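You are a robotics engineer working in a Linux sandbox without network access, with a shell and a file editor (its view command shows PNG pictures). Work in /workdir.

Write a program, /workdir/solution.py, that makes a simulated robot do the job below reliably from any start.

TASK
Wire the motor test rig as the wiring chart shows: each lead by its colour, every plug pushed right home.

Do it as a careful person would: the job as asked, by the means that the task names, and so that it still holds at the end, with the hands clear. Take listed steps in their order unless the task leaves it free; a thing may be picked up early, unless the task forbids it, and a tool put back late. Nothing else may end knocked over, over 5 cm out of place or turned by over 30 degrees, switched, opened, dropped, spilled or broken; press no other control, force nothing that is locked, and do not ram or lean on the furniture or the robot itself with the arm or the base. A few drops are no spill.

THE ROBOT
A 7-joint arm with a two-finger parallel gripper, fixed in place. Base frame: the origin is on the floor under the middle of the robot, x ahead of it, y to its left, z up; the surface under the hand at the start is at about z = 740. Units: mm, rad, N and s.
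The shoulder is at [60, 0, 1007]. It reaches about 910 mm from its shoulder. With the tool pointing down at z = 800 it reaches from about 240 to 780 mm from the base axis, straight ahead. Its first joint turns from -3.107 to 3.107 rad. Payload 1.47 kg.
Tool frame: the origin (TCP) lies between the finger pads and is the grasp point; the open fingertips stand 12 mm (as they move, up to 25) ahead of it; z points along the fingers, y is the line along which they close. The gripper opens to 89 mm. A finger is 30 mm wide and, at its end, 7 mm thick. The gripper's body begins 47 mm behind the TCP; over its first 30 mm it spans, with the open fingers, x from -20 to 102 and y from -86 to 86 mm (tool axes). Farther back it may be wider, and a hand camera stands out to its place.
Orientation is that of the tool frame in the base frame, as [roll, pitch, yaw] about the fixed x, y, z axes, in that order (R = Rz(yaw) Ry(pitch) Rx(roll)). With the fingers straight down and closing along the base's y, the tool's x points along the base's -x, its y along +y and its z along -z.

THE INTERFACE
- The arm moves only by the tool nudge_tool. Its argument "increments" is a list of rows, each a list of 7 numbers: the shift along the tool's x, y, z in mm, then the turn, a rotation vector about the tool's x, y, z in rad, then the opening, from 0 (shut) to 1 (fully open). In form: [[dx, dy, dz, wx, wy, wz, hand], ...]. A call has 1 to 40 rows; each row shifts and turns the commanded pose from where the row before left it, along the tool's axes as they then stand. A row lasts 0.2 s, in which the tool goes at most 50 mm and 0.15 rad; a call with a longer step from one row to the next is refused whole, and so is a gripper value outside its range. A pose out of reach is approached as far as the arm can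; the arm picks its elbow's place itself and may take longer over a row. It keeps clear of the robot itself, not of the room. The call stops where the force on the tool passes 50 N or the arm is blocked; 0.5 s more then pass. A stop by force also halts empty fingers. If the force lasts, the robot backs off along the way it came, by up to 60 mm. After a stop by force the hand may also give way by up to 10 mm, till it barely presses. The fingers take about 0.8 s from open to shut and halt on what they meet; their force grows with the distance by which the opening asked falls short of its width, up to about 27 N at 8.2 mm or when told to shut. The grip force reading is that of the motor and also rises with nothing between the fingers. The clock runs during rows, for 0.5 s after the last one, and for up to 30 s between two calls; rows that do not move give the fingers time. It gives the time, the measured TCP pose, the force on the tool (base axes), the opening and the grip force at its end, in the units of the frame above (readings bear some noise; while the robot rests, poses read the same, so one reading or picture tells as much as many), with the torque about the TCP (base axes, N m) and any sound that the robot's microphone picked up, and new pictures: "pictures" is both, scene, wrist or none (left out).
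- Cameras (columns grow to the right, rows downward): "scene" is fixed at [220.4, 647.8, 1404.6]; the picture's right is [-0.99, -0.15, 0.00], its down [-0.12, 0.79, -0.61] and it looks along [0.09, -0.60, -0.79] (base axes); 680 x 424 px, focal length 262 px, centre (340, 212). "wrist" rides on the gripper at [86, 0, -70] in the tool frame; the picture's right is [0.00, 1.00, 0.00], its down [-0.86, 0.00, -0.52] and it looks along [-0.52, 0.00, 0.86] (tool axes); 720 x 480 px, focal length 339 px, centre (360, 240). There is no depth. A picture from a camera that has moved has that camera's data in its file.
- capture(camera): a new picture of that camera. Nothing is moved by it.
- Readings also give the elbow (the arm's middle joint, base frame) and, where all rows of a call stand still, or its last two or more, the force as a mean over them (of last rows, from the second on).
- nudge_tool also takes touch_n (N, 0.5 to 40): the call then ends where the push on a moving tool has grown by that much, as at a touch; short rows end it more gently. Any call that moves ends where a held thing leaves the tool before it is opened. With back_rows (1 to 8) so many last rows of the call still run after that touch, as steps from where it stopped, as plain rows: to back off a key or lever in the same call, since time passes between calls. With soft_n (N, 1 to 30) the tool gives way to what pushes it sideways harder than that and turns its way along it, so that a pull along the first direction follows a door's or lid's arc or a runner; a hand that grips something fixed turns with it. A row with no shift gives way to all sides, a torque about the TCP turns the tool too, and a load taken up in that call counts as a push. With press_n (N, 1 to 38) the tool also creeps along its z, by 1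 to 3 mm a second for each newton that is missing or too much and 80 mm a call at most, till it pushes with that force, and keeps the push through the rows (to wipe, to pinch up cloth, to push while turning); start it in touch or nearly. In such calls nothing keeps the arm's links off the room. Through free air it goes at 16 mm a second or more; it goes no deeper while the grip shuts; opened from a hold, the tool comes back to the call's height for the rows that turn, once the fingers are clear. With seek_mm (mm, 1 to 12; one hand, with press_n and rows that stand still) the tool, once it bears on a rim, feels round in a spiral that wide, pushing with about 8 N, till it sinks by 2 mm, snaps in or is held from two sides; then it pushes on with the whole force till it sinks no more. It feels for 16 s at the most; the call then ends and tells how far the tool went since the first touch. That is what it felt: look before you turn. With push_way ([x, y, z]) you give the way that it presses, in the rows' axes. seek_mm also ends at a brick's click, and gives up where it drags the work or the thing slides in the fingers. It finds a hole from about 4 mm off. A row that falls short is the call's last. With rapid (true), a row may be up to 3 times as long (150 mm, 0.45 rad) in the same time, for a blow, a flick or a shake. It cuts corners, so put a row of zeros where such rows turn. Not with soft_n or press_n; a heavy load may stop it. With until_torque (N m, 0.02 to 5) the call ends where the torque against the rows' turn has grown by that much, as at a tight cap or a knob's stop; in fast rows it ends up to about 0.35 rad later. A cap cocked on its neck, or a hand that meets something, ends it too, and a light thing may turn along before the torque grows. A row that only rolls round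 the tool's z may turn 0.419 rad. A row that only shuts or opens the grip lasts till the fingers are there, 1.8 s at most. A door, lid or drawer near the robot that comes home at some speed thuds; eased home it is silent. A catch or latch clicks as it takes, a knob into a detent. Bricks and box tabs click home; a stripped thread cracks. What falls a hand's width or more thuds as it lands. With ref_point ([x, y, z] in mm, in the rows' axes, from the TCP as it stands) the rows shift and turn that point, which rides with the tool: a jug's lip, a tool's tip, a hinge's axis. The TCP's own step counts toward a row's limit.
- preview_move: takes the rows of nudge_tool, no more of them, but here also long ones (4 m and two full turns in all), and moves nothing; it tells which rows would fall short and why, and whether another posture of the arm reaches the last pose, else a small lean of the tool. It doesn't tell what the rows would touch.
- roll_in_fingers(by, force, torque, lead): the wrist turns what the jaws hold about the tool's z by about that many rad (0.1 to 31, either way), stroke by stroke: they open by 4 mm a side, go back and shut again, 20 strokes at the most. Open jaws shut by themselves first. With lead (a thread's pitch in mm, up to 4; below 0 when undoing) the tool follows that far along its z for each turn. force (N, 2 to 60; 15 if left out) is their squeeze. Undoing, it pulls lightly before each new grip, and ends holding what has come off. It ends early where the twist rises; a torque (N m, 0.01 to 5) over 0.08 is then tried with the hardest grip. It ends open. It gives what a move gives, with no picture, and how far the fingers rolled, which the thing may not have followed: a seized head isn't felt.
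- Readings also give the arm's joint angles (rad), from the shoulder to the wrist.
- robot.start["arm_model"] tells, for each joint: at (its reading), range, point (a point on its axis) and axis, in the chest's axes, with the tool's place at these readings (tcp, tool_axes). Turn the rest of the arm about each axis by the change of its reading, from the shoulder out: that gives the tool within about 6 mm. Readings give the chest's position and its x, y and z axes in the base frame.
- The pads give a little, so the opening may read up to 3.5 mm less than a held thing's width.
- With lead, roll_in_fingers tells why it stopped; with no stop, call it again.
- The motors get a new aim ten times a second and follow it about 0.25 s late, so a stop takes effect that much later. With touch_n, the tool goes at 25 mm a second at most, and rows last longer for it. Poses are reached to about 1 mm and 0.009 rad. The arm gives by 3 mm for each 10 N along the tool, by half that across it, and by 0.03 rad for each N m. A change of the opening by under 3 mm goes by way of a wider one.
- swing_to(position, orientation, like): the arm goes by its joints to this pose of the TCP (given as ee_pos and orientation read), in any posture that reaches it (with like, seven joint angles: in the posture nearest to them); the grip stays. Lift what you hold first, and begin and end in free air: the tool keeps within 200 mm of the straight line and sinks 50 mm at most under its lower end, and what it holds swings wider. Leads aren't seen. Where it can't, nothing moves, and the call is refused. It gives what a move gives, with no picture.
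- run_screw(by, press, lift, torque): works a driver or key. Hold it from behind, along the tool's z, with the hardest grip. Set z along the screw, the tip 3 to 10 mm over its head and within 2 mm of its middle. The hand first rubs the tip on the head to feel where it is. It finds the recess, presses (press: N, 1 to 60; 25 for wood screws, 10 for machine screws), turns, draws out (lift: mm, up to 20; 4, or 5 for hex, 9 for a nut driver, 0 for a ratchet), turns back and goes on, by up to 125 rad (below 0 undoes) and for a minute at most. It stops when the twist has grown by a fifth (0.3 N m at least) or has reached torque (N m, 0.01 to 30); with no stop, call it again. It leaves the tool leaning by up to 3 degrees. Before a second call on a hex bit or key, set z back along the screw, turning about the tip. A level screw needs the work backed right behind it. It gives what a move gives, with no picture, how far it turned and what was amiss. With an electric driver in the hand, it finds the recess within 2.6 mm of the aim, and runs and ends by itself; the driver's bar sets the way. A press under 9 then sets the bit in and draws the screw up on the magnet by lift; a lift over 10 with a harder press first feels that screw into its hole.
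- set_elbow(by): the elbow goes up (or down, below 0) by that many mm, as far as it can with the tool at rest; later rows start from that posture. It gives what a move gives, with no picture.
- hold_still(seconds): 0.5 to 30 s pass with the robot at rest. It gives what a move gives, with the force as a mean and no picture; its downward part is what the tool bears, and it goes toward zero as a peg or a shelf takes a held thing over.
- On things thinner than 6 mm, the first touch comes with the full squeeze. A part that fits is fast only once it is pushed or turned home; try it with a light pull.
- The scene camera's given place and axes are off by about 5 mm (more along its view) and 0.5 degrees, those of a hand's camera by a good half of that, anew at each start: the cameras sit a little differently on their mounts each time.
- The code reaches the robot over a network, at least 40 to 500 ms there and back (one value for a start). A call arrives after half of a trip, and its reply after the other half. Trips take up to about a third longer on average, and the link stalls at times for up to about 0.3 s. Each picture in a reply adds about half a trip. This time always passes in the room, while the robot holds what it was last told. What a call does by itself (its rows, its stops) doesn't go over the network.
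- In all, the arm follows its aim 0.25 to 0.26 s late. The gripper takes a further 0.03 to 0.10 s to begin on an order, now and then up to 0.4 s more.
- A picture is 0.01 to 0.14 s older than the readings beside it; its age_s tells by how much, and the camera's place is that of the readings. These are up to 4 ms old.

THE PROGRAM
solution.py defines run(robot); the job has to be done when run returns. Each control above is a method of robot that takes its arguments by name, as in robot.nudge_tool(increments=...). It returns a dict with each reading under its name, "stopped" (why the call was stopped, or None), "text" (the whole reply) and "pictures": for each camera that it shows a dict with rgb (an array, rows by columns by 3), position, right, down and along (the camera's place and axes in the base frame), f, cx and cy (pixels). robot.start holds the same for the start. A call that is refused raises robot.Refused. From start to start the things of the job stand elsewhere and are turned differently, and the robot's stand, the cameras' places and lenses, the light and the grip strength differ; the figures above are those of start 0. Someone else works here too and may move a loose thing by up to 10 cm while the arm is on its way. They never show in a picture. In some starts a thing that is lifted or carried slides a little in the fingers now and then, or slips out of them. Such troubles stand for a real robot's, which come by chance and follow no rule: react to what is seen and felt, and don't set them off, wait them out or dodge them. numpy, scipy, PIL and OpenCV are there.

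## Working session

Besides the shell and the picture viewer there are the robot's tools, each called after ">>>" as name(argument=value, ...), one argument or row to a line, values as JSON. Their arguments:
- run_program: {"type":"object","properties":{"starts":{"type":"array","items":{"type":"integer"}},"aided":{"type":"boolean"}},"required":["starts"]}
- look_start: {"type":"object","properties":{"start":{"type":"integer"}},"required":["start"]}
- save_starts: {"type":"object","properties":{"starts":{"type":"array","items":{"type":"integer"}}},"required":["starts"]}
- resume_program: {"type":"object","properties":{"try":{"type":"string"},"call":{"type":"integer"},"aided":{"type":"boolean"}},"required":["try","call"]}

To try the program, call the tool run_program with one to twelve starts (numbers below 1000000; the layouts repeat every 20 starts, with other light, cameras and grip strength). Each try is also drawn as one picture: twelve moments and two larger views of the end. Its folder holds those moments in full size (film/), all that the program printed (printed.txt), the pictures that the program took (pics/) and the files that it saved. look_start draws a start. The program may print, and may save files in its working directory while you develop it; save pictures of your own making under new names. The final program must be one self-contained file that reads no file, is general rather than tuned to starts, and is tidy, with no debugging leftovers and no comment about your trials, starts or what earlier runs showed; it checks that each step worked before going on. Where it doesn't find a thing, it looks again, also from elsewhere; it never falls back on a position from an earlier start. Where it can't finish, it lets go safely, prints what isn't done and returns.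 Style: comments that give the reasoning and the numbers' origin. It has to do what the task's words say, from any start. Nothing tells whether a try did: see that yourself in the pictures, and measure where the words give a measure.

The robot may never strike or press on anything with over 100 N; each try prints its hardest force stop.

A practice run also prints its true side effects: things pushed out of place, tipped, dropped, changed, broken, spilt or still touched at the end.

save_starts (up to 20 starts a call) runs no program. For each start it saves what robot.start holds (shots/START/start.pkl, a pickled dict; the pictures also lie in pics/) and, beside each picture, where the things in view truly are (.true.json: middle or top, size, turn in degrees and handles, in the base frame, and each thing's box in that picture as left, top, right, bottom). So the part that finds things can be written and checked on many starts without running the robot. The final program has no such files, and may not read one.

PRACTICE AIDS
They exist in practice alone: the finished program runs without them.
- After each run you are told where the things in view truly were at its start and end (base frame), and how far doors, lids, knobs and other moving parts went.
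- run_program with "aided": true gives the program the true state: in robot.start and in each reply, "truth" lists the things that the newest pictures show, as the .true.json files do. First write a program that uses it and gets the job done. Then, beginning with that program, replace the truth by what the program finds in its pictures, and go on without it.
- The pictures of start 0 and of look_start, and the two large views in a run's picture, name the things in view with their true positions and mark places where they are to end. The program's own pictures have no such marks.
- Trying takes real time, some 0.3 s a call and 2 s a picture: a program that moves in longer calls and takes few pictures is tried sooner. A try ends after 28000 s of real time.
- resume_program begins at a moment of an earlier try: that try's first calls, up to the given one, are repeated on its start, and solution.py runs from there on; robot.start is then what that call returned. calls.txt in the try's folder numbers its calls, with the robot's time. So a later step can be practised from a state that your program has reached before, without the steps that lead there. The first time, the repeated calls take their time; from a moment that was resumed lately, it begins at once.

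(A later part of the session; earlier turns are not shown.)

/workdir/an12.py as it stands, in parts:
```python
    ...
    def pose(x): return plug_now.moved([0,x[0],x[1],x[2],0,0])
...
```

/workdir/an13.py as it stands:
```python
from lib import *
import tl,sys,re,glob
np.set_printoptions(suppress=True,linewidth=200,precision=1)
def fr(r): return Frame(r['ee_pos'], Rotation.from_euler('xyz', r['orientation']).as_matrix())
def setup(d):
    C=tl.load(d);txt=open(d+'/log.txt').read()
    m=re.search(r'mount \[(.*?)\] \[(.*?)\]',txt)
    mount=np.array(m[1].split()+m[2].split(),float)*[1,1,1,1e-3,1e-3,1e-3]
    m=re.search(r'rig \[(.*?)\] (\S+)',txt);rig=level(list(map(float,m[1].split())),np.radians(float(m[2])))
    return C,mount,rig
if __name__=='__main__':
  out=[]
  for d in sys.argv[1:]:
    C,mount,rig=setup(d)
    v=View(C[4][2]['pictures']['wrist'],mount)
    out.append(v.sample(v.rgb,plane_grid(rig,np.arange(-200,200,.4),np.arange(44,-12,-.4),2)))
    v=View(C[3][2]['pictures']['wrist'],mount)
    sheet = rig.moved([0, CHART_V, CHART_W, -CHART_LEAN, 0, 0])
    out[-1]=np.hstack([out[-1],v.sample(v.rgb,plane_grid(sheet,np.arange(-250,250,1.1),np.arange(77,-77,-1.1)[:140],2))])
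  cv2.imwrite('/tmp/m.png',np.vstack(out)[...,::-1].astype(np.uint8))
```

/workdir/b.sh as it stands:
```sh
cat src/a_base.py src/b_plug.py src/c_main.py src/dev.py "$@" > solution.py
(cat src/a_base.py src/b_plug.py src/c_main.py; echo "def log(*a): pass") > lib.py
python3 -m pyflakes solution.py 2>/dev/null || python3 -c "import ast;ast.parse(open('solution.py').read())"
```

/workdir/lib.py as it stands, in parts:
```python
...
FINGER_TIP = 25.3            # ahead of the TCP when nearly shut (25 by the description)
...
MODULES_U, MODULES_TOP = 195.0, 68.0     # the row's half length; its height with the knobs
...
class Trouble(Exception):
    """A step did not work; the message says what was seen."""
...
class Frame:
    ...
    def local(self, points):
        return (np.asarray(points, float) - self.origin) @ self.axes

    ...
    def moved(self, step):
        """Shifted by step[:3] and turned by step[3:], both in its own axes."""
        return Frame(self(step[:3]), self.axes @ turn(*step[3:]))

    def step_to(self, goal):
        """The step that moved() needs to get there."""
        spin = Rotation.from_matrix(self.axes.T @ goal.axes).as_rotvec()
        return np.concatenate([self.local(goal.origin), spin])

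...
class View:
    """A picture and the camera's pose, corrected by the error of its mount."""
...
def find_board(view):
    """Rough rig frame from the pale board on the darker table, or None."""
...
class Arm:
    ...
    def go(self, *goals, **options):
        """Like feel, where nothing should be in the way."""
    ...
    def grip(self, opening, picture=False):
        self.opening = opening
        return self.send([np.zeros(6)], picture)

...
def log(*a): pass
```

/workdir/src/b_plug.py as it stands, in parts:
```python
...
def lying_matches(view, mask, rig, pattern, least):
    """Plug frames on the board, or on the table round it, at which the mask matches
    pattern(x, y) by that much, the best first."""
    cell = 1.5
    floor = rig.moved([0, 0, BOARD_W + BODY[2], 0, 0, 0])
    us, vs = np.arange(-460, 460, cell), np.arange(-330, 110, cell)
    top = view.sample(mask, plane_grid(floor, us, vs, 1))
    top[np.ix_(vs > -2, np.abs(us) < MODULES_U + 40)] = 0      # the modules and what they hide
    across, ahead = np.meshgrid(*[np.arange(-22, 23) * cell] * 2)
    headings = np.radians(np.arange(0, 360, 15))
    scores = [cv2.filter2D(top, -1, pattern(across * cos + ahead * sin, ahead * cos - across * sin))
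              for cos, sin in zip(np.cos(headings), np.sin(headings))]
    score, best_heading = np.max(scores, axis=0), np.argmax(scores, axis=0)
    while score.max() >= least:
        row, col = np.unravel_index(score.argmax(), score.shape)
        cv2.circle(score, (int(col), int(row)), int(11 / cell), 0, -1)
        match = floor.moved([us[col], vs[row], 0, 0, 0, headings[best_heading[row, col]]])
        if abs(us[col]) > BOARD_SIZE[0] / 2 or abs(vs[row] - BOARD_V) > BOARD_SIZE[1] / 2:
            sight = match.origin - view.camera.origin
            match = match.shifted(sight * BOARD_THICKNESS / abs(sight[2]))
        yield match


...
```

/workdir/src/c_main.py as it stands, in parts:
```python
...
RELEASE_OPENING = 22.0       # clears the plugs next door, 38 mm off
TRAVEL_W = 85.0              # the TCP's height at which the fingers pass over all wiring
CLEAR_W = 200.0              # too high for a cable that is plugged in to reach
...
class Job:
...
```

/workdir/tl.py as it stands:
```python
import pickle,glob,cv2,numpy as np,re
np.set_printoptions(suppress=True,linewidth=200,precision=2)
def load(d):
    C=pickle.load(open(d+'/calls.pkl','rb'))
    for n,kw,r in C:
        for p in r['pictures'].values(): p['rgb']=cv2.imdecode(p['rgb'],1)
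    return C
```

>>> run_program(
  starts=[14,15,16,17,18,19],
  aided=true,
)

```text
start 14: the program ran to its end; ended at 971 s after 366 calls; force stops 0; side effects: none; picture: runs/015_start14/film.png
truly, at the start (base frame, mm): red test lead middle [150.0, 425.0, 755.0]; red test plug middle [195.0, 516.0, 758.0], turned -45.0 degrees; red test plug middle [240.0, 471.0, 758.0], turned -45.0 degrees; yellow test lead middle [54.0, 521.0, 755.0]; yellow test plug middle [100.0, 612.0, 758.0], turned -45.0 degrees; yellow test plug middle [145.0, 566.0, 758.0], turned -45.0 degrees; green test lead middle [340.0, 234.0, 755.0]; green test plug middle [386.0, 325.0, 758.0], turned -45.0 degrees; green test plug middle [431.0, 280.0, 758.0], turned -45.0 degrees; blue test lead middle [436.0, 139.0, 755.0]; blue test plug middle [482.0, 230.0, 758.0], turned -45.0 degrees; blue test plug middle [527.0, 185.0, 758.0], turned -45.0 degrees; black test lead middle [245.0, 330.0, 755.0]; black test plug middle [291.0, 421.0, 758.0], turned -45.0 degrees; black test plug middle [336.0, 375.0, 758.0], turned -45.0 degrees; motor test rig middle [311.0, 396.0, 801.0], turned -45.0 degrees
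truly, at the end (base frame, mm): red test lead middle [209.0, 458.0, 773.0]; red test plug middle [259.0, 538.0, 794.0], turned -45.0 degrees; red test plug middle [288.0, 510.0, 794.0], turned -45.0 degrees; yellow test lead middle [230.0, 451.0, 787.0]; yellow test plug middle [343.0, 455.0, 794.0], turned -45.0 degrees; yellow test plug middle [232.0, 565.0, 794.0], turned -45.0 degrees; green test lead middle [344.0, 322.0, 774.0]; green test plug middle [370.0, 428.0, 794.0], turned -45.0 degrees; green test plug middle [453.0, 344.0, 794.0], turned -45.0 degrees; blue test lead middle [403.0, 279.0, 780.0]; blue test plug middle [480.0, 317.0, 794.0], turned -45.0 degrees; blue test plug middle [425.0, 372.0, 794.0], turned -45.0 degrees; black test lead middle [291.0, 376.0, 773.0]; black test plug middle [314.0, 483.0, 794.0], turned -45.0 degrees; black test plug middle [398.0, 399.0, 794.0], turned -45.0 degrees; motor test rig middle [312.0, 397.0, 801.0], turned -45.0 degrees
DROP 2
wire plug black: the plug slipped out of the fingers.
DROP 2
wire plug black: the plug slipped out of the fingers.
DROP 3
wire plug black: the plug slipped out of the fingers.
DROP 2
wire plug green: the plug slipped out of the fingers.
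All ten plugs are home.

start 15: the program ran to its end; ended at 1055 s after 333 calls; force stops 0; side effects: none; picture: runs/015_start15/film.png
truly, at the start (base frame, mm): red test lead middle [137.0, 425.0, 755.0]; red test plug middle [183.0, 515.0, 758.0], turned -46.0 degrees; red test plug middle [228.0, 470.0, 758.0], turned -46.0 degrees; yellow test lead middle [42.0, 521.0, 755.0]; yellow test plug middle [89.0, 612.0, 758.0], turned -46.0 degrees; yellow test plug middle [134.0, 566.0, 758.0], turned -46.0 degrees; green test lead middle [326.0, 232.0, 755.0]; green test plug middle [372.0, 323.0, 758.0], turned -46.0 degrees; green test plug middle [417.0, 277.0, 758.0], turned -46.0 degrees; blue test lead middle [421.0, 136.0, 755.0]; blue test plug middle [467.0, 226.0, 758.0], turned -46.0 degrees; blue test plug middle [512.0, 180.0, 758.0], turned -46.0 degrees; black test lead middle [231.0, 328.0, 755.0]; black test plug middle [278.0, 419.0, 758.0], turned -46.0 degrees; black test plug middle [323.0, 373.0, 758.0], turned -46.0 degrees
truly, at the end (base frame, mm): red test lead middle [196.0, 457.0, 773.0]; red test plug middle [248.0, 537.0, 794.0], turned -46.0 degrees; red test plug middle [276.0, 508.0, 794.0], turned -45.0 degrees; yellow test lead middle [218.0, 451.0, 788.0]; yellow test plug middle [330.0, 452.0, 794.0], turned -46.0 degrees; yellow test plug middle [221.0, 564.0, 794.0], turned -46.0 degrees; green test lead middle [332.0, 318.0, 774.0]; green test plug middle [357.0, 425.0, 794.0], turned -45.0 degrees; green test plug middle [440.0, 341.0, 794.0], turned -46.0 degrees; blue test lead middle [377.0, 289.0, 778.0]; blue test plug middle [466.0, 314.0, 794.0], turned -46.0 degrees; blue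 test plug middle [412.0, 369.0, 794.0], turned -45.0 degrees; black test lead middle [278.0, 374.0, 773.0]; black test plug middle [302.0, 481.0, 794.0], turned -45.0 degrees; black test plug middle [385.0, 397.0, 794.0], turned -46.0 degrees; motor test rig middle [299.0, 395.0, 801.0], turned -46.0 degrees
DROP 2
wire plug red: the plug slipped out of the fingers.
DROP 2
wire plug red: the plug slipped out of the fingers.
DROP 1
wire plug blue: the plug slipped out of the fingers.
DROP 3
wire plug yellow: the plug slipped out of the fingers.
All ten plugs are home.

start 16: the program ran to its end; ended at 927 s after 336 calls; force stops 0; side effects: none; picture: runs/015_start16/film.png
truly, at the start (base frame, mm): red test lead middle [340.0, 439.0, 755.0]; red test plug middle [386.0, 531.0, 758.0], turned -45.0 degrees; red test plug middle [431.0, 485.0, 758.0], turned -45.0 degrees; yellow test lead middle [245.0, 535.0, 755.0]; yellow test plug middle [290.0, 626.0, 758.0], turned -45.0 degrees; yellow test plug middle [336.0, 581.0, 758.0], turned -45.0 degrees; green test lead middle [531.0, 249.0, 755.0]; green test plug middle [577.0, 340.0, 758.0], turned -45.0 degrees; green test plug middle [622.0, 295.0, 758.0], turned -45.0 degrees; blue test lead middle [627.0, 153.0, 755.0]; blue test plug middle [672.0, 244.0, 758.0], turned -45.0 degrees; blue test plug middle [718.0, 199.0, 758.0], turned -45.0 degrees; black test lead middle [436.0, 344.0, 755.0]; black test plug middle [481.0, 435.0, 758.0], turned -45.0 degrees; black test plug middle [527.0, 390.0, 758.0], turned -45.0 degrees
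truly, at the end (base frame, mm): red test lead middle [399.0, 472.0, 773.0]; red test plug middle [450.0, 552.0, 794.0], turned -45.0 degrees; red test plug middle [478.0, 524.0, 794.0], turned -45.0 degrees; yellow test lead middle [421.0, 465.0, 790.0]; yellow test plug middle [533.0, 469.0, 794.0], turned -45.0 degrees; yellow test plug middle [423.0, 579.0, 794.0], turned -45.0 degrees; green test lead middle [536.0, 336.0, 773.0]; green test plug middle [560.0, 442.0, 794.0], turned -45.0 degrees; green test plug middle [644.0, 359.0, 794.0], turned -45.0 degrees; blue test lead middle [584.0, 301.0, 781.0]; blue test plug middle [671.0, 332.0, 794.0], turned -45.0 degrees; blue test plug middle [616.0, 387.0, 794.0], turned -45.0 degrees; black test lead middle [481.0, 390.0, 773.0]; black test plug middle [505.0, 497.0, 794.0], turned -45.0 degrees; black test plug middle [589.0, 414.0, 794.0], turned -45.0 degrees; motor test rig middle [502.0, 411.0, 801.0], turned -45.0 degrees
DROP 2
wire plug green: the plug slipped out of the fingers.
The green plug was not taken: the plug lies too near the modules.
DROP 3
wire plug green: the plug slipped out of the fingers.
The green plug was not taken: the plug lies too near the modules.
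DROP 2
wire plug red: the plug slipped out of the fingers.
All ten plugs are home.

start 17: the program ran to its end; ended at 933 s after 335 calls; force stops 0; side effects: none; picture: runs/015_start17/film.png
truly, at the start (base frame, mm): red test lead middle [291.0, 425.0, 755.0]; red test plug middle [337.0, 516.0, 758.0], turned -45.0 degrees; red test plug middle [382.0, 471.0, 758.0], turned -45.0 degrees; yellow test lead middle [195.0, 521.0, 755.0]; yellow test plug middle [241.0, 612.0, 758.0], turned -45.0 degrees; yellow test plug middle [286.0, 566.0, 758.0], turned -45.0 degrees; green test lead middle [482.0, 234.0, 755.0]; green test plug middle [527.0, 325.0, 758.0], turned -45.0 degrees; green test plug middle [573.0, 280.0, 758.0], turned -45.0 degrees; blue test lead middle [578.0, 139.0, 755.0]; blue test plug middle [623.0, 230.0, 758.0], turned -45.0 degrees; blue test plug middle [668.0, 185.0, 758.0], turned -45.0 degrees; black test lead middle [386.0, 330.0, 755.0]; black test plug middle [432.0, 421.0, 758.0], turned -45.0 degrees; black test plug middle [477.0, 375.0, 758.0], turned -45.0 degrees
truly, at the end (base frame, mm): red test lead middle [349.0, 458.0, 773.0]; red test plug middle [401.0, 538.0, 794.0], turned -45.0 degrees; red test plug middle [429.0, 509.0, 794.0], turned -45.0 degrees; yellow test lead middle [372.0, 451.0, 787.0]; yellow test plug middle [484.0, 454.0, 794.0], turned -45.0 degrees; yellow test plug middle [374.0, 565.0, 794.0], turned -45.0 degrees; green test lead middle [487.0, 320.0, 774.0]; green test plug middle [511.0, 427.0, 794.0], turned -45.0 degrees; green test plug middle [594.0, 344.0, 794.0], turned -45.0 degrees; blue test lead middle [533.0, 291.0, 778.0]; blue test plug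 middle [621.0, 317.0, 794.0], turned -45.0 degrees; blue test plug middle [566.0, 372.0, 794.0], turned -45.0 degrees; black test lead middle [432.0, 375.0, 773.0]; black test plug middle [456.0, 482.0, 794.0], turned -45.0 degrees; black test plug middle [539.0, 399.0, 794.0], turned -45.0 degrees; motor test rig middle [453.0, 396.0, 801.0], turned -45.0 degrees
DROP 1
wire plug red: the plug slipped out of the fingers.
DROP 2
wire plug red: the plug slipped out of the fingers.
DROP 2
wire plug red: the plug slipped out of the fingers.
The red plug was not taken: the plug lies too near the modules.
DROP 1
wire plug green: the plug slipped out of the fingers.
All ten plugs are home.

start 18: the program ran to its end; ended at 875 s after 314 calls; force stops 0; side effects: none; picture: runs/015_start18/film.png
truly, at the start (base frame, mm): red test lead middle [220.0, 425.0, 755.0]; red test plug middle [266.0, 516.0, 758.0], turned -45.0 degrees; red test plug middle [311.0, 471.0, 758.0], turned -45.0 degrees; yellow test lead middle [125.0, 521.0, 755.0]; yellow test plug middle [170.0, 612.0, 758.0], turned -45.0 degrees; yellow test plug middle [216.0, 566.0, 758.0], turned -45.0 degrees; green test lead middle [411.0, 234.0, 755.0]; green test plug middle [457.0, 325.0, 758.0], turned -45.0 degrees; green test plug middle [502.0, 280.0, 758.0], turned -45.0 degrees; blue test lead middle [507.0, 139.0, 755.0]; blue test plug middle [552.0, 230.0, 758.0], turned -45.0 degrees; blue test plug middle [597.0, 185.0, 758.0], turned -45.0 degrees; black test lead middle [315.0, 330.0, 755.0]; black test plug middle [361.0, 421.0, 758.0], turned -45.0 degrees; black test plug middle [407.0, 375.0, 758.0], turned -45.0 degrees
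truly, at the end (base frame, mm): red test lead middle [279.0, 458.0, 773.0]; red test plug middle [330.0, 538.0, 794.0], turned -45.0 degrees; red test plug middle [358.0, 510.0, 794.0], turned -45.0 degrees; yellow test lead middle [301.0, 451.0, 787.0]; yellow test plug middle [413.0, 455.0, 794.0], turned -45.0 degrees; yellow test plug middle [303.0, 565.0, 794.0], turned -45.0 degrees; green test lead middle [416.0, 320.0, 774.0]; green test plug middle [440.0, 428.0, 794.0], turned -45.0 degrees; green test plug middle [524.0, 344.0, 794.0], turned -45.0 degrees; blue test lead middle [461.0, 292.0, 778.0]; blue test plug middle [550.0, 317.0, 794.0], turned -45.0 degrees; blue test plug middle [495.0, 372.0, 794.0], turned -45.0 degrees; black test lead middle [361.0, 375.0, 773.0]; black test plug middle [385.0, 483.0, 794.0], turned -45.0 degrees; black test plug middle [468.0, 399.0, 794.0], turned -45.0 degrees; motor test rig middle [382.0, 396.0, 801.0], turned -45.0 degrees
DROP 3
wire plug black: the plug slipped out of the fingers.
DROP 1
wire plug yellow: the plug slipped out of the fingers.
DROP 1
wire plug blue: the plug slipped out of the fingers.
All ten plugs are home.

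start 19: the program ran to its end; ended at 946 s after 344 calls; force stops 0; side effects: none; picture: runs/015_start19/film.png
truly, at the start (base frame, mm): red test lead middle [220.0, 425.0, 755.0]; red test plug middle [266.0, 516.0, 758.0], turned -45.0 degrees; red test plug middle [311.0, 471.0, 758.0], turned -45.0 degrees; yellow test lead middle [125.0, 521.0, 755.0]; yellow test plug middle [170.0, 612.0, 758.0], turned -45.0 degrees; yellow test plug middle [216.0, 566.0, 758.0], turned -45.0 degrees; green test lead middle [411.0, 234.0, 755.0]; green test plug middle [457.0, 325.0, 758.0], turned -45.0 degrees; green test plug middle [502.0, 280.0, 758.0], turned -45.0 degrees; blue test lead middle [507.0, 139.0, 755.0]; blue test plug middle [552.0, 230.0, 758.0], turned -45.0 degrees; blue test plug middle [597.0, 185.0, 758.0], turned -45.0 degrees; black test lead middle [315.0, 330.0, 755.0]; black test plug middle [361.0, 421.0, 758.0], turned -45.0 degrees; black test plug middle [407.0, 375.0, 758.0], turned -45.0 degrees; motor test rig middle [382.0, 396.0, 801.0], turned -45.0 degrees
truly, at the end (base frame, mm): red test lead middle [279.0, 458.0, 773.0]; red test plug middle [330.0, 538.0, 794.0], turned -45.0 degrees; red test plug middle [358.0, 509.0, 794.0], turned -45.0 degrees; yellow test lead middle [301.0, 451.0, 787.0]; yellow test plug middle [413.0, 454.0, 794.0], turned -45.0 degrees; yellow test plug middle [303.0, 565.0, 794.0], turned -45.0 degrees; green test lead middle [416.0, 320.0, 774.0]; green test plug middle [440.0, 427.0, 794.0], turned -45.0 degrees; green test plug middle [524.0, 344.0, 794.0], turned -45.0 degrees; blue test lead middle [462.0, 292.0, 778.0]; blue test plug middle [550.0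, 317.0, 794.0], turned -45.0 degrees; blue test plug middle [495.0, 372.0, 794.0], turned -45.0 degrees; black test lead middle [361.0, 376.0, 773.0]; black test plug middle [385.0, 483.0, 794.0], turned -45.0 degrees; black test plug middle [468.0, 399.0, 794.0], turned -45.0 degrees; motor test rig middle [382.0, 396.0, 801.0], turned -45.0 degrees
truly, parts that move: light switch rocker turns from -7 (shut) to 7 (open) degrees: 7 at the start, 7 to 7 on the way, 7 at the end
DROP 2
wire plug black: the plug slipped out of the fingers.
DROP 3
wire plug red: the plug slipped out of the fingers.
The red plug was not taken: the plug lies too near the modules.
DROP 3
wire plug green: the plug slipped out of the fingers.
DROP 2
wire plug yellow: the plug slipped out of the fingers.
All ten plugs are home.
```

```bash
cd /workdir && ls src runs | tail -22 | tr '\n' ' '; echo; for d in runs/015_start*; do echo "== $d $(tail -1 $d/log.txt)"; grep -v '^#\|truth\|labels\|shift\|^home\|^aim\|^in \|seen\|^inspect\|^held\|TROUBLE the plug slipped' $d/log.txt | grep -A2 'DROP\|^draw' | grep -v '^--\|^close\|clutter' | sed 's/array//g; s/  */ /g' | cut -c1-130; done
```

```text
014_start316 014_start417 014_start518 014_start619 014_start720 014_start821 014_start922 015_start14 015_start15 015_start16 015_start17 015_start18 015_start19  src: a_base.py b_plug.py c_main.py dev.py t_drop.py t_off.py t_survey.py 
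== runs/015_start14 real 957.48 cpu 94.73
DROP 2 0.28 [-39.15 -71.32 55.25]
plugs black [(([ 31.8, -74.1, -36. ]), -1), (([-34.2, -59.9, -36. ]), -3), (([277.6, 128.8, -48. ]), -90)]
DROP 2 0.17 [-38.62 -62.63 55.15]
plugs black [(([ 31.9, -74.3, -36. ]), -1), (([-35.5, -51. , -36. ]), -5), (([277.2, 127.9, -48. ]), -91)]
DROP 3 0.97 [-58.97 -46.76 21.75]
plugs black [(([ 30. , -73.1, -36. ]), -9), (([-57.6, -39.5, -36. ]), -1), (([276.2, 128.2, -48. ]), -90)]
DROP 2 0.96 [ 22.73 -55.09 55.05]
plugs green [(([ 9.9, -42.5, -36. ]), 14), (([160.4, -71.5, -36. ]), -26)]
== runs/015_start15 real 991.78 cpu 94.21
DROP 2 0.29 [-158.14 -71.53 55.68]
plugs red [(([-155. , -50.9, -36. ]), -2)]
DROP 2 0.42 [-147.12 -54.88 55.48]
plugs red [(([-141.9, -37.7, -36. ]), -11)]
DROP 1 0.61 [238.02 -80.78 28.78]
plugs blue [(([242. , -71.5, -36. ]), 0), (([302. , -74.9, -36. ]), -1)]
DROP 3 0.47 [-176.65 -50.7 39.38]
plugs yellow [(([-297.2, -71.6, -36. ]), 17), (([-179. , -37.8, -36. ]), 0)]
== runs/015_start16 real 922.87 cpu 96.19
DROP 2 0.99 [136.09 -53.95 56.8 ]
plugs green [(([127.3, -27.4, -36. ]), -14)]
TROUBLE the plug lies too near the modules
draw [117.29 -62.67 -37.3 ] -15.0 [ 117.29 -112.67 -34.3 ]
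plugs green [(([115.8, -75.1, -36. ]), -12)]
DROP 3 0.51 [137.37 -51.69 39.6 ]
plugs green [(([137.6, -31.8, -36. ]), -17)]
TROUBLE the plug lies too near the modules
draw [124.79 -70.17 -37.3 ] -15.0 [ 124.79 -120.17 -34.3 ]
plugs green [(([125.1, -78.3, -36. ]), -18)]
DROP 2 0.67 [-98.63 -63.33 55.9 ]
plugs red [(([-167., -74., -36.]), 1), (([-100. , -53.8, -36. ]), 4)]
== runs/015_start17 real 930.22 cpu 107.33
DROP 1 0.71 [-166.71 -81.04 35.09]
plugs red [(([-166.4, -61.3, -36. ]), 7)]
DROP 2 0.26 [-158.45 -64.84 53.69]
plugs red [(([-146.5, -42.8, -36. ]), -3)]
DROP 2 0.37 [-144.04 -51.12 53.39]
plugs red [(([-136.5, -31.5, -36. ]), -14)]
TROUBLE the plug lies too near the modules
draw [-148.21 -73.17 -37.3 ] -15.0 [-148.21 -123.17 -34.3 ]
plugs red [(([-148., -80., -36.]), 3)]
DROP 1 0.91 [102.98 -80.7 49.99]
plugs green [(([167.2, -74.2, -36. ]), -1), (([104.5, -68.2, -36. ]), 0)]
== runs/015_start18 real 864.73 cpu 90.77
DROP 3 0.43 [ 59.41 -50.68 40.75]
plugs black [(([-29.8, -73.9, -36. ]), 8), (([ 55. , -42.1, -36. ]), 0)]
DROP 1 0.3 [-295.31 -77.83 6.65]
plugs yellow [(([-291.1, -64.6, -36. ]), 23)]
DROP 1 0.35 [238.42 -79.78 9.05]
plugs blue [(([302.3, -74.4, -36. ]), -1), (([238.6, -73.3, -36. ]), 1)]
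== runs/015_start19 real 933.47 cpu 98.49
DROP 2 0.24 [ 38.98 -74.49 55.31]
plugs black [(([-32. , -74.9, -36. ]), 2), (([ 36.5, -60.5, -36. ]), -1)]
DROP 3 0.46 [-137.11 -49.61 40.31]
plugs red [(([-121.9, -40.1, -36. ]), -14)]
TROUBLE the plug lies too near the modules
draw [-133.21 -77.67 -37.3 ] -15.0 [-133.21 -127.67 -34.3 ]
plugs red [(([-131.4, -88.8, -36. ]), 1)]
DROP 3 0.77 [ 19.81 -46.31 26.51]
plugs green [(([160.9, -71.3, -36. ]), -26), (([ 16. , -36.1, -36. ]), 10)]
DROP 2 0.44 [-210.12 -69.68 56.01]
plugs yellow [(([-300.7, -73.3, -36. ]), 9), (([-207.8, -54.4, -36. ]), -1)]
```

```bash
cd /workdir && python3 - <<'E'
p='src/b_plug.py';s=open(p).read()
s=s.replace("np.arange(-330, 110, cell)","np.arange(-330, 20, cell)")
open(p,'w').write(s)
p='src/c_main.py';s=open(p).read()
s=s.replace("TRAVEL_W = 85.0              # the TCP's height at which the fingers pass over all wiring","TRAVEL_W = MODULES_TOP + FINGER_TIP + 4      # the TCP's height at which the fingers pass over all of the rig")
open(p,'w').write(s)
E
cat > src/t_hard.py <<'E'
# deliberate drops on the long carries, and one sudden error in the rig's place (as if it had been moved)
_carry_to=Job.carry_to
_S={}
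def _rng(self): return _S.setdefault('rng',np.random.default_rng(int(self.robot.start['pictures']['wrist']['rgb'].sum())))
def _carry2(self,pose,picture=False):
    rng=_rng(self)
    stage=len(self.trail)
    key=(len(self.filled))
    if stage==2 and np.linalg.norm(pose.origin-self.arm.aim.origin)>110 and key not in _S:
        _S[key]=1
        f=rng.uniform(0.3,1)
        self.arm.go(self.arm.aim.moved(self.arm.aim.step_to(pose)*f),step=5.0,force=8)
        self.arm.grip(24.0); self.arm.grip(0)
        log('DROP',stage,f,self.rig.local(self.arm.tool.origin))
        raise Trouble('DROP')
    _carry_to(self,pose,picture)
Job.carry_to=_carry2
_wp=Job.wire_plug
def wire_plug(self,colour):
    rng=_rng(self)
    if len(self.filled)==_S.setdefault('when',int(rng.integers(0,6))) and 'done' not in _S:
        _S['done']=1;a=rng.uniform(0,6.28);d=rng.uniform(15,100);y=rng.uniform(-.15,.15)
        _S['rig']=self.rig
        self.rig=self.rig.moved([d*np.cos(a),d*np.sin(a),0,0,0,y]);log('SHIFT',d*np.cos(a),d*np.sin(a),y)
    _wp(self,colour)
Job.wire_plug=wire_plug
_again=Job.find_rig_again
def _again2(self):
    _again(self); log('AGAIN',_S.get('rig',self.rig).step_to(self.rig)*[1,1,1,1000,1000,1000])
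Job.find_rig_again=_again2
E
sh b.sh src/t_hard.py
```

```text
(no output)
```

>>> run_program(
  starts=[21,22,23,29,30,36],
  aided=true,
)

```text
start 21: the program ran to its end; ended at 953 s after 345 calls; force stops 0; side effects: none; picture: runs/016_start21/film.png
truly, at the start (base frame, mm): red test lead middle [135.0, 434.0, 755.0]; red test plug middle [179.0, 525.0, 758.0], turned -45.0 degrees; red test plug middle [225.0, 480.0, 758.0], turned -45.0 degrees; yellow test lead middle [38.0, 528.0, 755.0]; yellow test plug middle [83.0, 620.0, 758.0], turned -45.0 degrees; yellow test plug middle [129.0, 575.0, 758.0], turned -45.0 degrees; green test lead middle [327.0, 244.0, 755.0]; green test plug middle [372.0, 336.0, 758.0], turned -45.0 degrees; green test plug middle [418.0, 291.0, 758.0], turned -45.0 degrees; blue test lead middle [424.0, 150.0, 755.0]; blue test plug middle [468.0, 241.0, 758.0], turned -45.0 degrees; blue test plug middle [514.0, 196.0, 758.0], turned -45.0 degrees; black test lead middle [231.0, 339.0, 755.0]; black test plug middle [276.0, 430.0, 758.0], turned -45.0 degrees; black test plug middle [321.0, 385.0, 758.0], turned -45.0 degrees; motor test rig middle [296.0, 406.0, 801.0], turned -45.0 degrees
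truly, at the end (base frame, mm): red test lead middle [189.0, 471.0, 773.0]; red test plug middle [243.0, 547.0, 794.0], turned -45.0 degrees; red test plug middle [272.0, 519.0, 794.0], turned -44.0 degrees; yellow test lead middle [239.0, 457.0, 790.0]; yellow test plug middle [327.0, 465.0, 794.0], turned -45.0 degrees; yellow test plug middle [216.0, 574.0, 794.0], turned -44.0 degrees; green test lead middle [331.0, 330.0, 775.0]; green test plug middle [355.0, 438.0, 794.0], turned -44.0 degrees; green test plug middle [439.0, 355.0, 794.0], turned -45.0 degrees; blue test lead middle [378.0, 301.0, 778.0]; blue test plug middle [466.0, 329.0, 794.0], turned -45.0 degrees; blue test plug middle [410.0, 383.0, 794.0], turned -45.0 degrees; black test lead middle [276.0, 385.0, 772.0]; black test plug middle [299.0, 493.0, 794.0], turned -44.0 degrees; black test plug middle [383.0, 410.0, 794.0], turned -45.0 degrees; motor test rig middle [297.0, 406.0, 801.0], turned -45.0 degrees
wire plug yellow: DROP.
The yellow plug was not taken: the plug lies too near the modules.
wire plug yellow: stopped in row 8: the force on the tool changed by as much as was asked; the commanded pose now lies on the row's line, as far along as the tool got.
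The yellow plug was not taken: the plug lies too near the modules.
wire plug blue: DROP.
All ten plugs are home.

start 22: the program ran to its end; ended at 305 s after 99 calls; force stops 0; side effects: none; picture: runs/016_start22/film.png
truly, at the start (base frame, mm): red test lead middle [291.0, 496.0, 755.0]; red test plug middle [337.0, 587.0, 758.0], turned -45.0 degrees; red test plug middle [382.0, 542.0, 758.0], turned -45.0 degrees; yellow test lead middle [195.0, 591.0, 755.0]; yellow test plug middle [241.0, 682.0, 758.0], turned -45.0 degrees; yellow test plug middle [286.0, 637.0, 758.0], turned -45.0 degrees; green test lead middle [482.0, 305.0, 755.0]; green test plug middle [527.0, 396.0, 758.0], turned -45.0 degrees; green test plug middle [573.0, 351.0, 758.0], turned -45.0 degrees; blue test lead middle [578.0, 209.0, 755.0]; blue test plug middle [623.0, 300.0, 758.0], turned -45.0 degrees; blue test plug middle [668.0, 255.0, 758.0], turned -45.0 degrees; black test lead middle [386.0, 400.0, 755.0]; black test plug middle [432.0, 491.0, 758.0], turned -45.0 degrees; black test plug middle [477.0, 446.0, 758.0], turned -45.0 degrees; motor test rig middle [453.0, 467.0, 801.0], turned -45.0 degrees
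truly, at the end (base frame, mm): red test lead middle [291.0, 496.0, 755.0]; red test plug middle [337.0, 587.0, 758.0], turned -45.0 degrees; red test plug middle [382.0, 542.0, 758.0], turned -45.0 degrees; yellow test lead middle [195.0, 591.0, 755.0]; yellow test plug middle [241.0, 682.0, 758.0], turned -45.0 degrees; yellow test plug middle [286.0, 637.0, 758.0], turned -45.0 degrees; blue test plug middle [623.0, 300.0, 758.0], turned -45.0 degrees; blue test plug middle [668.0, 255.0, 758.0], turned -45.0 degrees; black test lead middle [386.0, 400.0, 755.0]; black test plug middle [432.0, 491.0, 758.0], turned -45.0 degrees; black test plug middle [477.0, 446.0, 758.0], turned -45.0 degrees; motor test rig middle [453.0, 467.0, 801.0], turned -45.0 degrees; wiring chart middle [614.0, 628.0, 887.0], turned -45.0 degrees
Looking for the rig: the modules' fronts were not found.
Looking for the rig: no posture of the arm reaches there.
Looking for the rig: the modules' fronts were not found.
Looking for the rig: the arm found no way to another posture.
Looking for the rig: the modules' fronts were not found.
Looking for the rig: the modules' fronts were not found.
Looking for the rig: the arm found no way to another posture.
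Looking for the rig: the arm found no way to another posture.
Looking for the rig: the modules' fronts were not found.
Stopped: the rig was not found.
Not done: no plug is home in sockets 1, 2, 3, 4, 5, 6, 7, 8, 9, 10 (from the left).

start 23: the program ran to its end; ended at 1800 s after 573 calls; force stops 0; side effects: none; picture: runs/016_start23/film.png
truly, at the start (base frame, mm): red test lead middle [250.0, 307.0, 755.0]; red test plug middle [296.0, 398.0, 758.0], turned -45.0 degrees; red test plug middle [341.0, 353.0, 758.0], turned -45.0 degrees; yellow test lead middle [155.0, 403.0, 755.0]; yellow test plug middle [201.0, 494.0, 758.0], turned -45.0 degrees; yellow test plug middle [246.0, 448.0, 758.0], turned -45.0 degrees; green test lead middle [441.0, 116.0, 755.0]; green test plug middle [487.0, 207.0, 758.0], turned -45.0 degrees; green test plug middle [532.0, 161.0, 758.0], turned -45.0 degrees; blue test lead middle [537.0, 20.0, 755.0]; blue test plug middle [582.0, 111.0, 758.0], turned -45.0 degrees; blue test plug middle [627.0, 66.0, 758.0], turned -45.0 degrees; black test lead middle [345.0, 211.0, 755.0]; black test plug middle [391.0, 302.0, 758.0], turned -45.0 degrees; black test plug middle [437.0, 257.0, 758.0], turned -45.0 degrees; wiring chart middle [579.0, 452.0, 887.0], turned -45.0 degrees
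truly, at the end (base frame, mm): red test lead middle [309.0, 339.0, 774.0]; red test plug middle [360.0, 419.0, 794.0], turned -45.0 degrees; red test plug middle [389.0, 391.0, 794.0], turned -45.0 degrees; yellow test lead middle [297.0, 333.0, 777.0]; yellow test plug middle [394.0, 304.0, 761.0], turned 162.0 degrees; yellow test plug middle [333.0, 446.0, 794.0], turned -45.0 degrees; green test lead middle [446.0, 202.0, 774.0]; green test plug middle [470.0, 309.0, 794.0], turned -45.0 degrees; green test plug middle [554.0, 225.0, 794.0], turned -45.0 degrees; blue test lead middle [497.0, 167.0, 776.0]; blue test plug middle [580.0, 198.0, 794.0], turned -46.0 degrees; blue test plug middle [526.0, 253.0, 794.0], turned -45.0 degrees; black test lead middle [391.0, 259.0, 771.0]; black test plug middle [415.0, 364.0, 794.0], turned -45.0 degrees; black test plug middle [499.0, 281.0, 794.0], turned -45.0 degrees; motor test rig middle [412.0, 278.0, 801.0], turned -45.0 degrees
 modules.
wire plug yellow: no free stretch of the cable was seen.
The yellow plug was not taken: the plug lies too near the modules.
wire plug yellow: stopped in row 7: the force on the tool changed by as much as was asked; the commanded pose now lies on the row's line, as far along as the tool got.
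The yellow plug was not taken: a cable is in the way of the fingers.
wire plug yellow: no free stretch of the cable was seen.
The yellow plug was not taken: a cable is in the way of the fingers.
wire plug yellow: no free stretch of the cable was seen.
The yellow plug was not taken: a cable is in the way of the fingers.
wire plug yellow: no free stretch of the cable was seen.
The yellow plug was not taken: a cable is in the way of the fingers.
wire plug yellow: no free stretch of the cable was seen.
The yellow plug was not taken: a cable is in the way of the fingers.
wire plug yellow: no free stretch of the cable was seen.
The yellow plug was not taken: a cable is in the way of the fingers.
wire plug yellow: no free stretch of the cable was seen.
The yellow plug was not taken: a cable is in the way of the fingers.
wire plug yellow: no free stretch of the cable was seen.
The yellow plug was not taken: a cable is in the way of the fingers.
wire plug yellow: no free stretch of the cable was seen.
The yellow plug was not taken: a cable is in the way of the fingers.
wire plug yellow: no free stretch of the cable was seen.
The yellow plug was not taken: a cable is in the way of the fingers.
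wire plug yellow: no free stretch of the cable was seen.
The yellow plug was not taken: a cable is in the way of the fingers.
wire plug yellow: no free stretch of the cable was seen.
The yellow plug was not taken: a cable is in the way of the fingers.
wire plug yellow: no free stretch of the cable was seen.
The yellow plug was not taken: a cable is in the way of the fingers.
wire plug yellow: no free stretch of the cable was seen.
The yellow plug was not taken: a cable is in the way of the fingers.
wire plug yellow: no free stretch of the cable was seen.
The yellow plug was not taken: a cable is in the way of the fingers.
wire plug yellow: no free stretch of the cable was seen.
The yellow plug was not taken: a cable is in the way of the fingers.
wire plug yellow: no free stretch of the cable was seen.
The yellow plug was not taken: a cable is in the way of the fingers.
wire plug yellow: no free stretch of the cable was seen.
Not done: no plug is home in sockets 5 (from the left).

start 29: the program ran to its end; ended at 880 s after 314 calls; force stops 0; side effects: none; picture: runs/016_start29/film.png
truly, at the start (base frame, mm): red test lead middle [389.0, 389.0, 755.0]; red test plug middle [434.0, 480.0, 758.0], turned -44.0 degrees; red test plug middle [479.0, 435.0, 758.0], turned -44.0 degrees; yellow test lead middle [293.0, 483.0, 755.0]; yellow test plug middle [337.0, 575.0, 758.0], turned -44.0 degrees; yellow test plug middle [383.0, 530.0, 758.0], turned -44.0 degrees; green test lead middle [582.0, 200.0, 755.0]; green test plug middle [627.0, 291.0, 758.0], turned -44.0 degrees; green test plug middle [672.0, 246.0, 758.0], turned -44.0 degrees; blue test lead middle [679.0, 105.0, 755.0]; blue test plug middle [723.0, 197.0, 758.0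], turned -44.0 degrees; blue test plug middle [769.0, 152.0, 758.0], turned -44.0 degrees; black test lead middle [485.0, 294.0, 755.0]; black test plug middle [530.0, 386.0, 758.0], turned -44.0 degrees; black test plug middle [576.0, 341.0, 758.0], turned -44.0 degrees
truly, at the end (base frame, mm): red test lead middle [447.0, 422.0, 773.0]; red test plug middle [498.0, 502.0, 794.0], turned -44.0 degrees; red test plug middle [526.0, 474.0, 794.0], turned -44.0 degrees; yellow test lead middle [471.0, 415.0, 786.0]; yellow test plug middle [582.0, 420.0, 794.0], turned -45.0 degrees; yellow test plug middle [471.0, 529.0, 794.0], turned -44.0 degrees; green test lead middle [586.0, 286.0, 774.0]; green test plug middle [609.0, 393.0, 794.0], turned -44.0 degrees; green test plug middle [693.0, 311.0, 794.0], turned -45.0 degrees; blue test lead middle [631.0, 259.0, 778.0]; blue test plug middle [720.0, 284.0, 794.0], turned -45.0 degrees; blue test plug middle [665.0, 339.0, 794.0], turned -44.0 degrees; black test lead middle [531.0, 340.0, 773.0]; black test plug middle [553.0, 448.0, 794.0], turned -44.0 degrees; black test plug middle [638.0, 365.0, 794.0], turned -45.0 degrees; motor test rig middle [551.0, 362.0, 801.0], turned -44.0 degrees
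wire plug yellow: DROP.
The yellow plug was not taken: the plug lies too near the modules.
wire plug blue: DROP.
The blue plug was not taken: the plug lies too near the modules.
All ten plugs are home.

start 30: the program ran to its end; ended at 2301 s after 716 calls; force stops 0; side effects: none; picture: runs/016_start30/film.png
truly, at the start (base frame, mm): red test lead middle [352.0, 160.0, 755.0]; red test plug middle [449.0, 193.0, 758.0], turned -90.0 degrees; red test plug middle [449.0, 129.0, 758.0], turned -90.0 degrees; yellow test lead middle [352.0, 296.0, 755.0]; yellow test plug middle [448.0, 328.0, 758.0], turned -90.0 degrees; yellow test plug middle [449.0, 264.0, 758.0], turned -90.0 degrees; green test lead middle [353.0, -109.0, 755.0]; green test plug middle [450.0, -77.0, 758.0], turned -90.0 degrees; green test plug middle [450.0, -141.0, 758.0], turned -90.0 degrees; blue test lead middle [354.0, -245.0, 755.0]; blue test plug middle [451.0, -212.0, 758.0], turned -90.0 degrees; blue test plug middle [451.0, -276.0, 758.0], turned -90.0 degrees; black test lead middle [353.0, 26.0, 755.0]; black test plug middle [450.0, 58.0, 758.0], turned -90.0 degrees; black test plug middle [450.0, -6.0, 758.0], turned -90.0 degrees; light switch rocker middle [734.0, 250.0, 1193.0], turned to 7.0 degrees (shut -7.0, open 7.0)
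truly, at the end (base frame, mm): red test lead middle [418.0, 145.0, 771.0]; red test plug middle [510.0, 163.0, 794.0], turned -90.0 degrees; red test plug middle [510.0, 123.0, 794.0], turned -90.0 degrees; yellow test lead middle [413.0, 179.0, 776.0]; yellow test plug middle [426.0, 91.0, 763.0], turned -173.0 degrees; yellow test plug middle [510.0, 201.0, 794.0], turned -90.0 degrees; green test lead middle [419.0, -61.0, 772.0]; green test plug middle [510.0, 7.0, 794.0], turned -90.0 degrees; green test plug middle [511.0, -111.0, 794.0], turned -90.0 degrees; blue test lead middle [433.0, -89.0, 784.0]; blue test plug middle [511.0, -149.0, 794.0], turned -90.0 degrees; blue test plug middle [511.0, -71.0, 794.0], turned -90.0 degrees; black test lead middle [418.0, 26.0, 773.0]; black test plug middle [510.0, 85.0, 794.0], turned -90.0 degrees; black test plug middle [511.0, -33.0, 794.0], turned -90.0 degrees; motor test rig middle [447.0, 26.0, 801.0], turned -90.0 degrees
truly, parts that move: light switch rocker turns from -7 (shut) to 7 (open) degrees: 7 at the start, 7 to 7 on the way, 7 at the end
 stopped in row 8: the force on the tool changed by as much as was asked; the commanded pose now lies on the row's line, as far along as the tool got.
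The blue plug was not taken: the plug lies too near the modules.
The yellow plug was not taken: the plug lies too near the modules.
wire plug yellow: the fingers shut to 0.0 mm, which is no cable.
The yellow plug was not taken: the plug lies too near the modules.
wire plug yellow: stopped in row 7: the force on the tool changed by as much as was asked; the commanded pose now lies on the row's line, as far along as the tool got.
The yellow plug was not taken: the plug lies too near the modules.
wire plug yellow: stopped in row 9: the force on the tool changed by as much as was asked; the commanded pose now lies on the row's line, as far along as the tool got.
The yellow plug was not taken: the plug lies too near the modules.
wire plug yellow: stopped in row 7: the force on the tool changed by as much as was asked; the commanded pose now lies on the row's line, as far along as the tool got.
The yellow plug was not taken: the plug lies too near the modules.
wire plug yellow: the fingers shut to 0.0 mm, which is no cable.
The yellow plug was not taken: the plug lies too near the modules.
wire plug yellow: the fingers shut to 0.0 mm, which is no cable.
The yellow plug was not taken: from close by, no plug was seen to lie in that place.
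wire plug yellow: no posture of the arm reaches there.
The yellow plug was not taken: from close by, no plug was seen to lie in that place.
wire plug yellow: the fingers shut to 0.0 mm, which is no cable.
The yellow plug was not taken: from close by, no plug was seen to lie in that place.
wire plug yellow: no posture of the arm reaches there.
The yellow plug was not taken: from close by, no plug was seen to lie in that place.
wire plug yellow: no posture of the arm reaches there.
The yellow plug was not taken: from close by, no plug was seen to lie in that place.
wire plug yellow: no posture of the arm reaches there.
The yellow plug was not taken: from close by, no plug was seen to lie in that place.
wire plug yellow: no posture of the arm reaches there.
The yellow plug was not taken: from close by, no plug was seen to lie in that place.
wire plug yellow: no posture of the arm reaches there.
The yellow plug was not taken: from close by, no plug was seen to lie in that place.
wire plug yellow: something lies under the fingers.
Not done: no plug is home in sockets 5 (from the left).

start 36: the program ran to its end; ended at 1787 s after 565 calls; force stops 0; side effects: none; picture: runs/016_start36/film.png
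truly, at the start (base frame, mm): red test lead middle [340.0, 439.0, 755.0]; red test plug middle [386.0, 531.0, 758.0], turned -45.0 degrees; red test plug middle [431.0, 485.0, 758.0], turned -45.0 degrees; yellow test lead middle [245.0, 535.0, 755.0]; yellow test plug middle [290.0, 626.0, 758.0], turned -45.0 degrees; yellow test plug middle [336.0, 581.0, 758.0], turned -45.0 degrees; green test lead middle [531.0, 249.0, 755.0]; green test plug middle [577.0, 340.0, 758.0], turned -45.0 degrees; green test plug middle [622.0, 295.0, 758.0], turned -45.0 degrees; blue test lead middle [627.0, 153.0, 755.0]; blue test plug middle [672.0, 244.0, 758.0], turned -45.0 degrees; blue test plug middle [718.0, 199.0, 758.0], turned -45.0 degrees; black test lead middle [436.0, 344.0, 755.0]; black test plug middle [481.0, 435.0, 758.0], turned -45.0 degrees; black test plug middle [527.0, 390.0, 758.0], turned -45.0 degrees
truly, at the end (base frame, mm): red test lead middle [397.0, 473.0, 774.0]; red test plug middle [450.0, 552.0, 794.0], turned -45.0 degrees; red test plug middle [478.0, 524.0, 794.0], turned -45.0 degrees; yellow test lead middle [321.0, 574.0, 768.0]; yellow test plug middle [304.0, 498.0, 760.0], turned -178.0 degrees; yellow test plug middle [423.0, 579.0, 794.0], turned -45.0 degrees; green test lead middle [535.0, 336.0, 774.0]; green test plug middle [560.0, 442.0, 794.0], turned -45.0 degrees; green test plug middle [644.0, 359.0, 794.0], turned -45.0 degrees; blue test lead middle [593.0, 294.0, 780.0]; blue test plug middle [671.0, 332.0, 794.0], turned -45.0 degrees; blue test plug middle [615.0, 387.0, 794.0], turned -45.0 degrees; black test lead middle [481.0, 390.0, 773.0]; black test plug middle [505.0, 497.0, 794.0], turned -45.0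 degrees; black test plug middle [588.0, 414.0, 794.0], turned -45.0 degrees; motor test rig middle [502.0, 411.0, 801.0], turned -45.0 degrees
wire plug blue: DROP.
wire plug yellow: DROP.
The yellow plug was not taken: the plug lies too near the modules.
wire plug yellow: no free stretch of the cable was seen.
The yellow plug was not taken: the plug lies too near the modules.
wire plug yellow: no free stretch of the cable was seen.
The yellow plug was not taken: the plug lies too near the modules.
wire plug yellow: no free stretch of the cable was seen.
The yellow plug was not taken: the plug lies too near the modules.
wire plug yellow: no free stretch of the cable was seen.
The yellow plug was not taken: the plug lies too near the modules.
wire plug yellow: no free stretch of the cable was seen.
The yellow plug was not taken: the plug lies too near the modules.
wire plug yellow: no free stretch of the cable was seen.
The yellow plug was not taken: the plug lies too near the modules.
wire plug yellow: no free stretch of the cable was seen.
The yellow plug was not taken: the plug lies too near the modules.
wire plug yellow: no free stretch of the cable was seen.
The yellow plug was not taken: the plug lies too near the modules.
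wire plug yellow: no free stretch of the cable was seen.
The yellow plug was not taken: the plug lies too near the modules.
wire plug yellow: something lies under the fingers.
The yellow plug was not taken: the plug lies too near the modules.
wire plug yellow: something lies under the fingers.
The yellow plug was not taken: the plug lies too near the modules.
wire plug yellow: something lies under the fingers.
The yellow plug was not taken: the plug lies too near the modules.
wire plug yellow: something lies under the fingers.
The yellow plug was not taken: the plug lies too near the modules.
wire plug yellow: something lies under the fingers.
The yellow plug was not taken: the plug lies too near the modules.
wire plug yellow: stopped in row 8: the force on the tool changed by as much as was asked; the commanded pose now lies on the row's line, as far along as the tool got.
The yellow plug was not taken: the plug lies too near the modules.
The yellow plug was not taken: the fingers shut to 16.2 mm, which is no plug.
The yellow plug was not taken: the fingers shut to 16.7 mm, which is no plug.
The yellow plug was not taken: from close by, no plug was seen to lie in that place.
Not done: no plug is home in sockets 5 (from the left).
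```

```bash
cd /workdir && head -24 runs/016_start22/log.txt | cut -c1-210; python3 - <<'E'
from an13 import *
C=tl.load('runs/016_start22');ims=[]
for k,(n,kw,r) in enumerate(C[:14]):
    for c,p in r['pictures'].items():
        if k==0 and c=='scene': continue
        b=find_board(View(p))
        print(k,c,None if b is None else (b.origin,np.degrees(b.heading)))
        im=cv2.resize(p['rgb'][...,::-1],(600,400));cv2.putText(im,str(k),(5,25),0,0.8,(0,255,255),2);ims.append(im)
ims=ims[:4]
cv2.imwrite('/tmp/m.png',np.vstack([np.hstack(ims[:2]),np.hstack(ims[2:4])]))
E
```

```text
# 1 capture taken
# 2 swing t 5.7 0 [389.0, 410.4, 1084.3] F [-0.1, -0.2, 0.3] w 88.8 q [-0.07  0.37  1.21  1.48 -0.35  1.53 -2.68]   
# 3 set_e t 6.9 0 [388.8, 410.1, 1083.8] F [-0.3, -0.3, 0.1] w 88.8 q [-0.16  0.56  1.47  1.47 -0.56  1.61 -2.54]   
# 4 preview_move every row is in reach
# 5 nudge t 8.2 3 [388.9, 410.2, 1083.8] F [-0.04, 0.05, 0.09] w 88.8 q [-0.16  0.56  1.47  1.47 -0.56  1.61 -2.54] PIC  
# 6 preview_move would fall short: row 3, 4 (row 3: joint 7 at its end (1 is at the shoulder); short by 24.0 mm and 0.209 rad; another posture of the arm reaches the last pose)
# 7 nudge t 17.4 16 [292.1, 505.0, 1084.1] F [0.01, -0.07, 0.24] w 88.8 q [ 0.28  0.61  1.31  1.3  -0.59  1.65 -2.31]   
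# 8 swing t 20.9 0 [291.5, 504.3, 1084.1] F [-0.2, 0.4, 0.1] w 88.8 q [ 0.9   0.3   0.3   1.35 -0.08  1.52  0.05]   
# 9 swing t 24.5 0 [291.5, 504.0, 1084.5] F [-0.7, -0.4, 0.4] w 88.8 q [ 1.92  0.47 -1.08  1.33  0.41  1.58  2.59]   
# 10 preview_move every row is in reach
# 11 nudge t 32.5 19 [236.2, 490.3, 923.9] F [-0.05, -0.07, -0.12] w 88.8 q [ 1.84  0.22 -0.85  2.07  0.87  1.01  1.26] PIC  
close_in 0.35
# 12 nudge t 41.1 10 [258.1, 469.7, 994.2] F [-0.01, -0.21, 0.02] w 88.8 q [ 1.82  0.07 -0.88  2.    0.68  1.12  1.4 ]   
# 13 swing t 46.7 0 [338.4, 286.9, 1106.9] F [0.3, 0.0, 0.3] w 88.8 q [ 0.72 -0.42  0.08  2.1  -0.01  1.26 -2.94]   
# 14 set_e t 48.4 0 [338.7, 286.8, 1107.3] F [0.7, 0.2, -1.0] w 88.8 q [ 1.62 -0.53 -0.59  2.09 -0.39  1.34 -2.61]   
# 15 capture taken
# 16 swing t 57.0 0 [261.6, 506.9, 1084.2] F [0.2, 0.4, -0.1] w 88.8 q [ 1.9   0.36 -0.91  1.39  0.28  1.53  1.82]   
# 17 set_e t 58.2 0 [261.1, 507.0, 1083.8] F [0.4, -0.4, -0.6] w 88.8 q [ 2.12  0.57 -1.34  1.37  0.55  1.62  1.65]   
# 18 preview_move every row is in reach
# 19 nudge t 59.6 3 [261.4, 506.8, 1083.8] F [0.12, -0.14, 0.04] w 88.8 q [ 2.12  0.57 -1.34  1.37  0.55  1.62  1.65] PIC  
# 20 preview_move would fall short: row 2, 3 (row 2: the arm is stretched; short by 18.0 mm and 0.035 rad; no clear posture reaches the last pose from here)
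# 21 nudge t 67.6 16 [347.9, 569.1, 1083.0] F [-0.8, -0.3, -0.6] w 88.8 q [ 1.28  0.95 -0.96  0.38  0.8   1.95  1.75]   
# 22 nudge t 68.5 5 [348.7, 569.8, 1083.0] F [-0.6, 1.2, 0.2] w 88.8 q [ 1.28  0.95 -0.95  0.38  0.79  1.94  1.75]   
# 23 capture taken
0 wrist (array([172.8, 595. , 794. ]), np.float64(46.0))
1 scene (array([491.2, 490.4, 794. ]), np.float64(-52.0))
5 wrist (array([156.3, 566.4, 794. ]), np.float64(46.0))
11 wrist (array([366.5, 841.6, 794. ]), np.float64(46.0))
```

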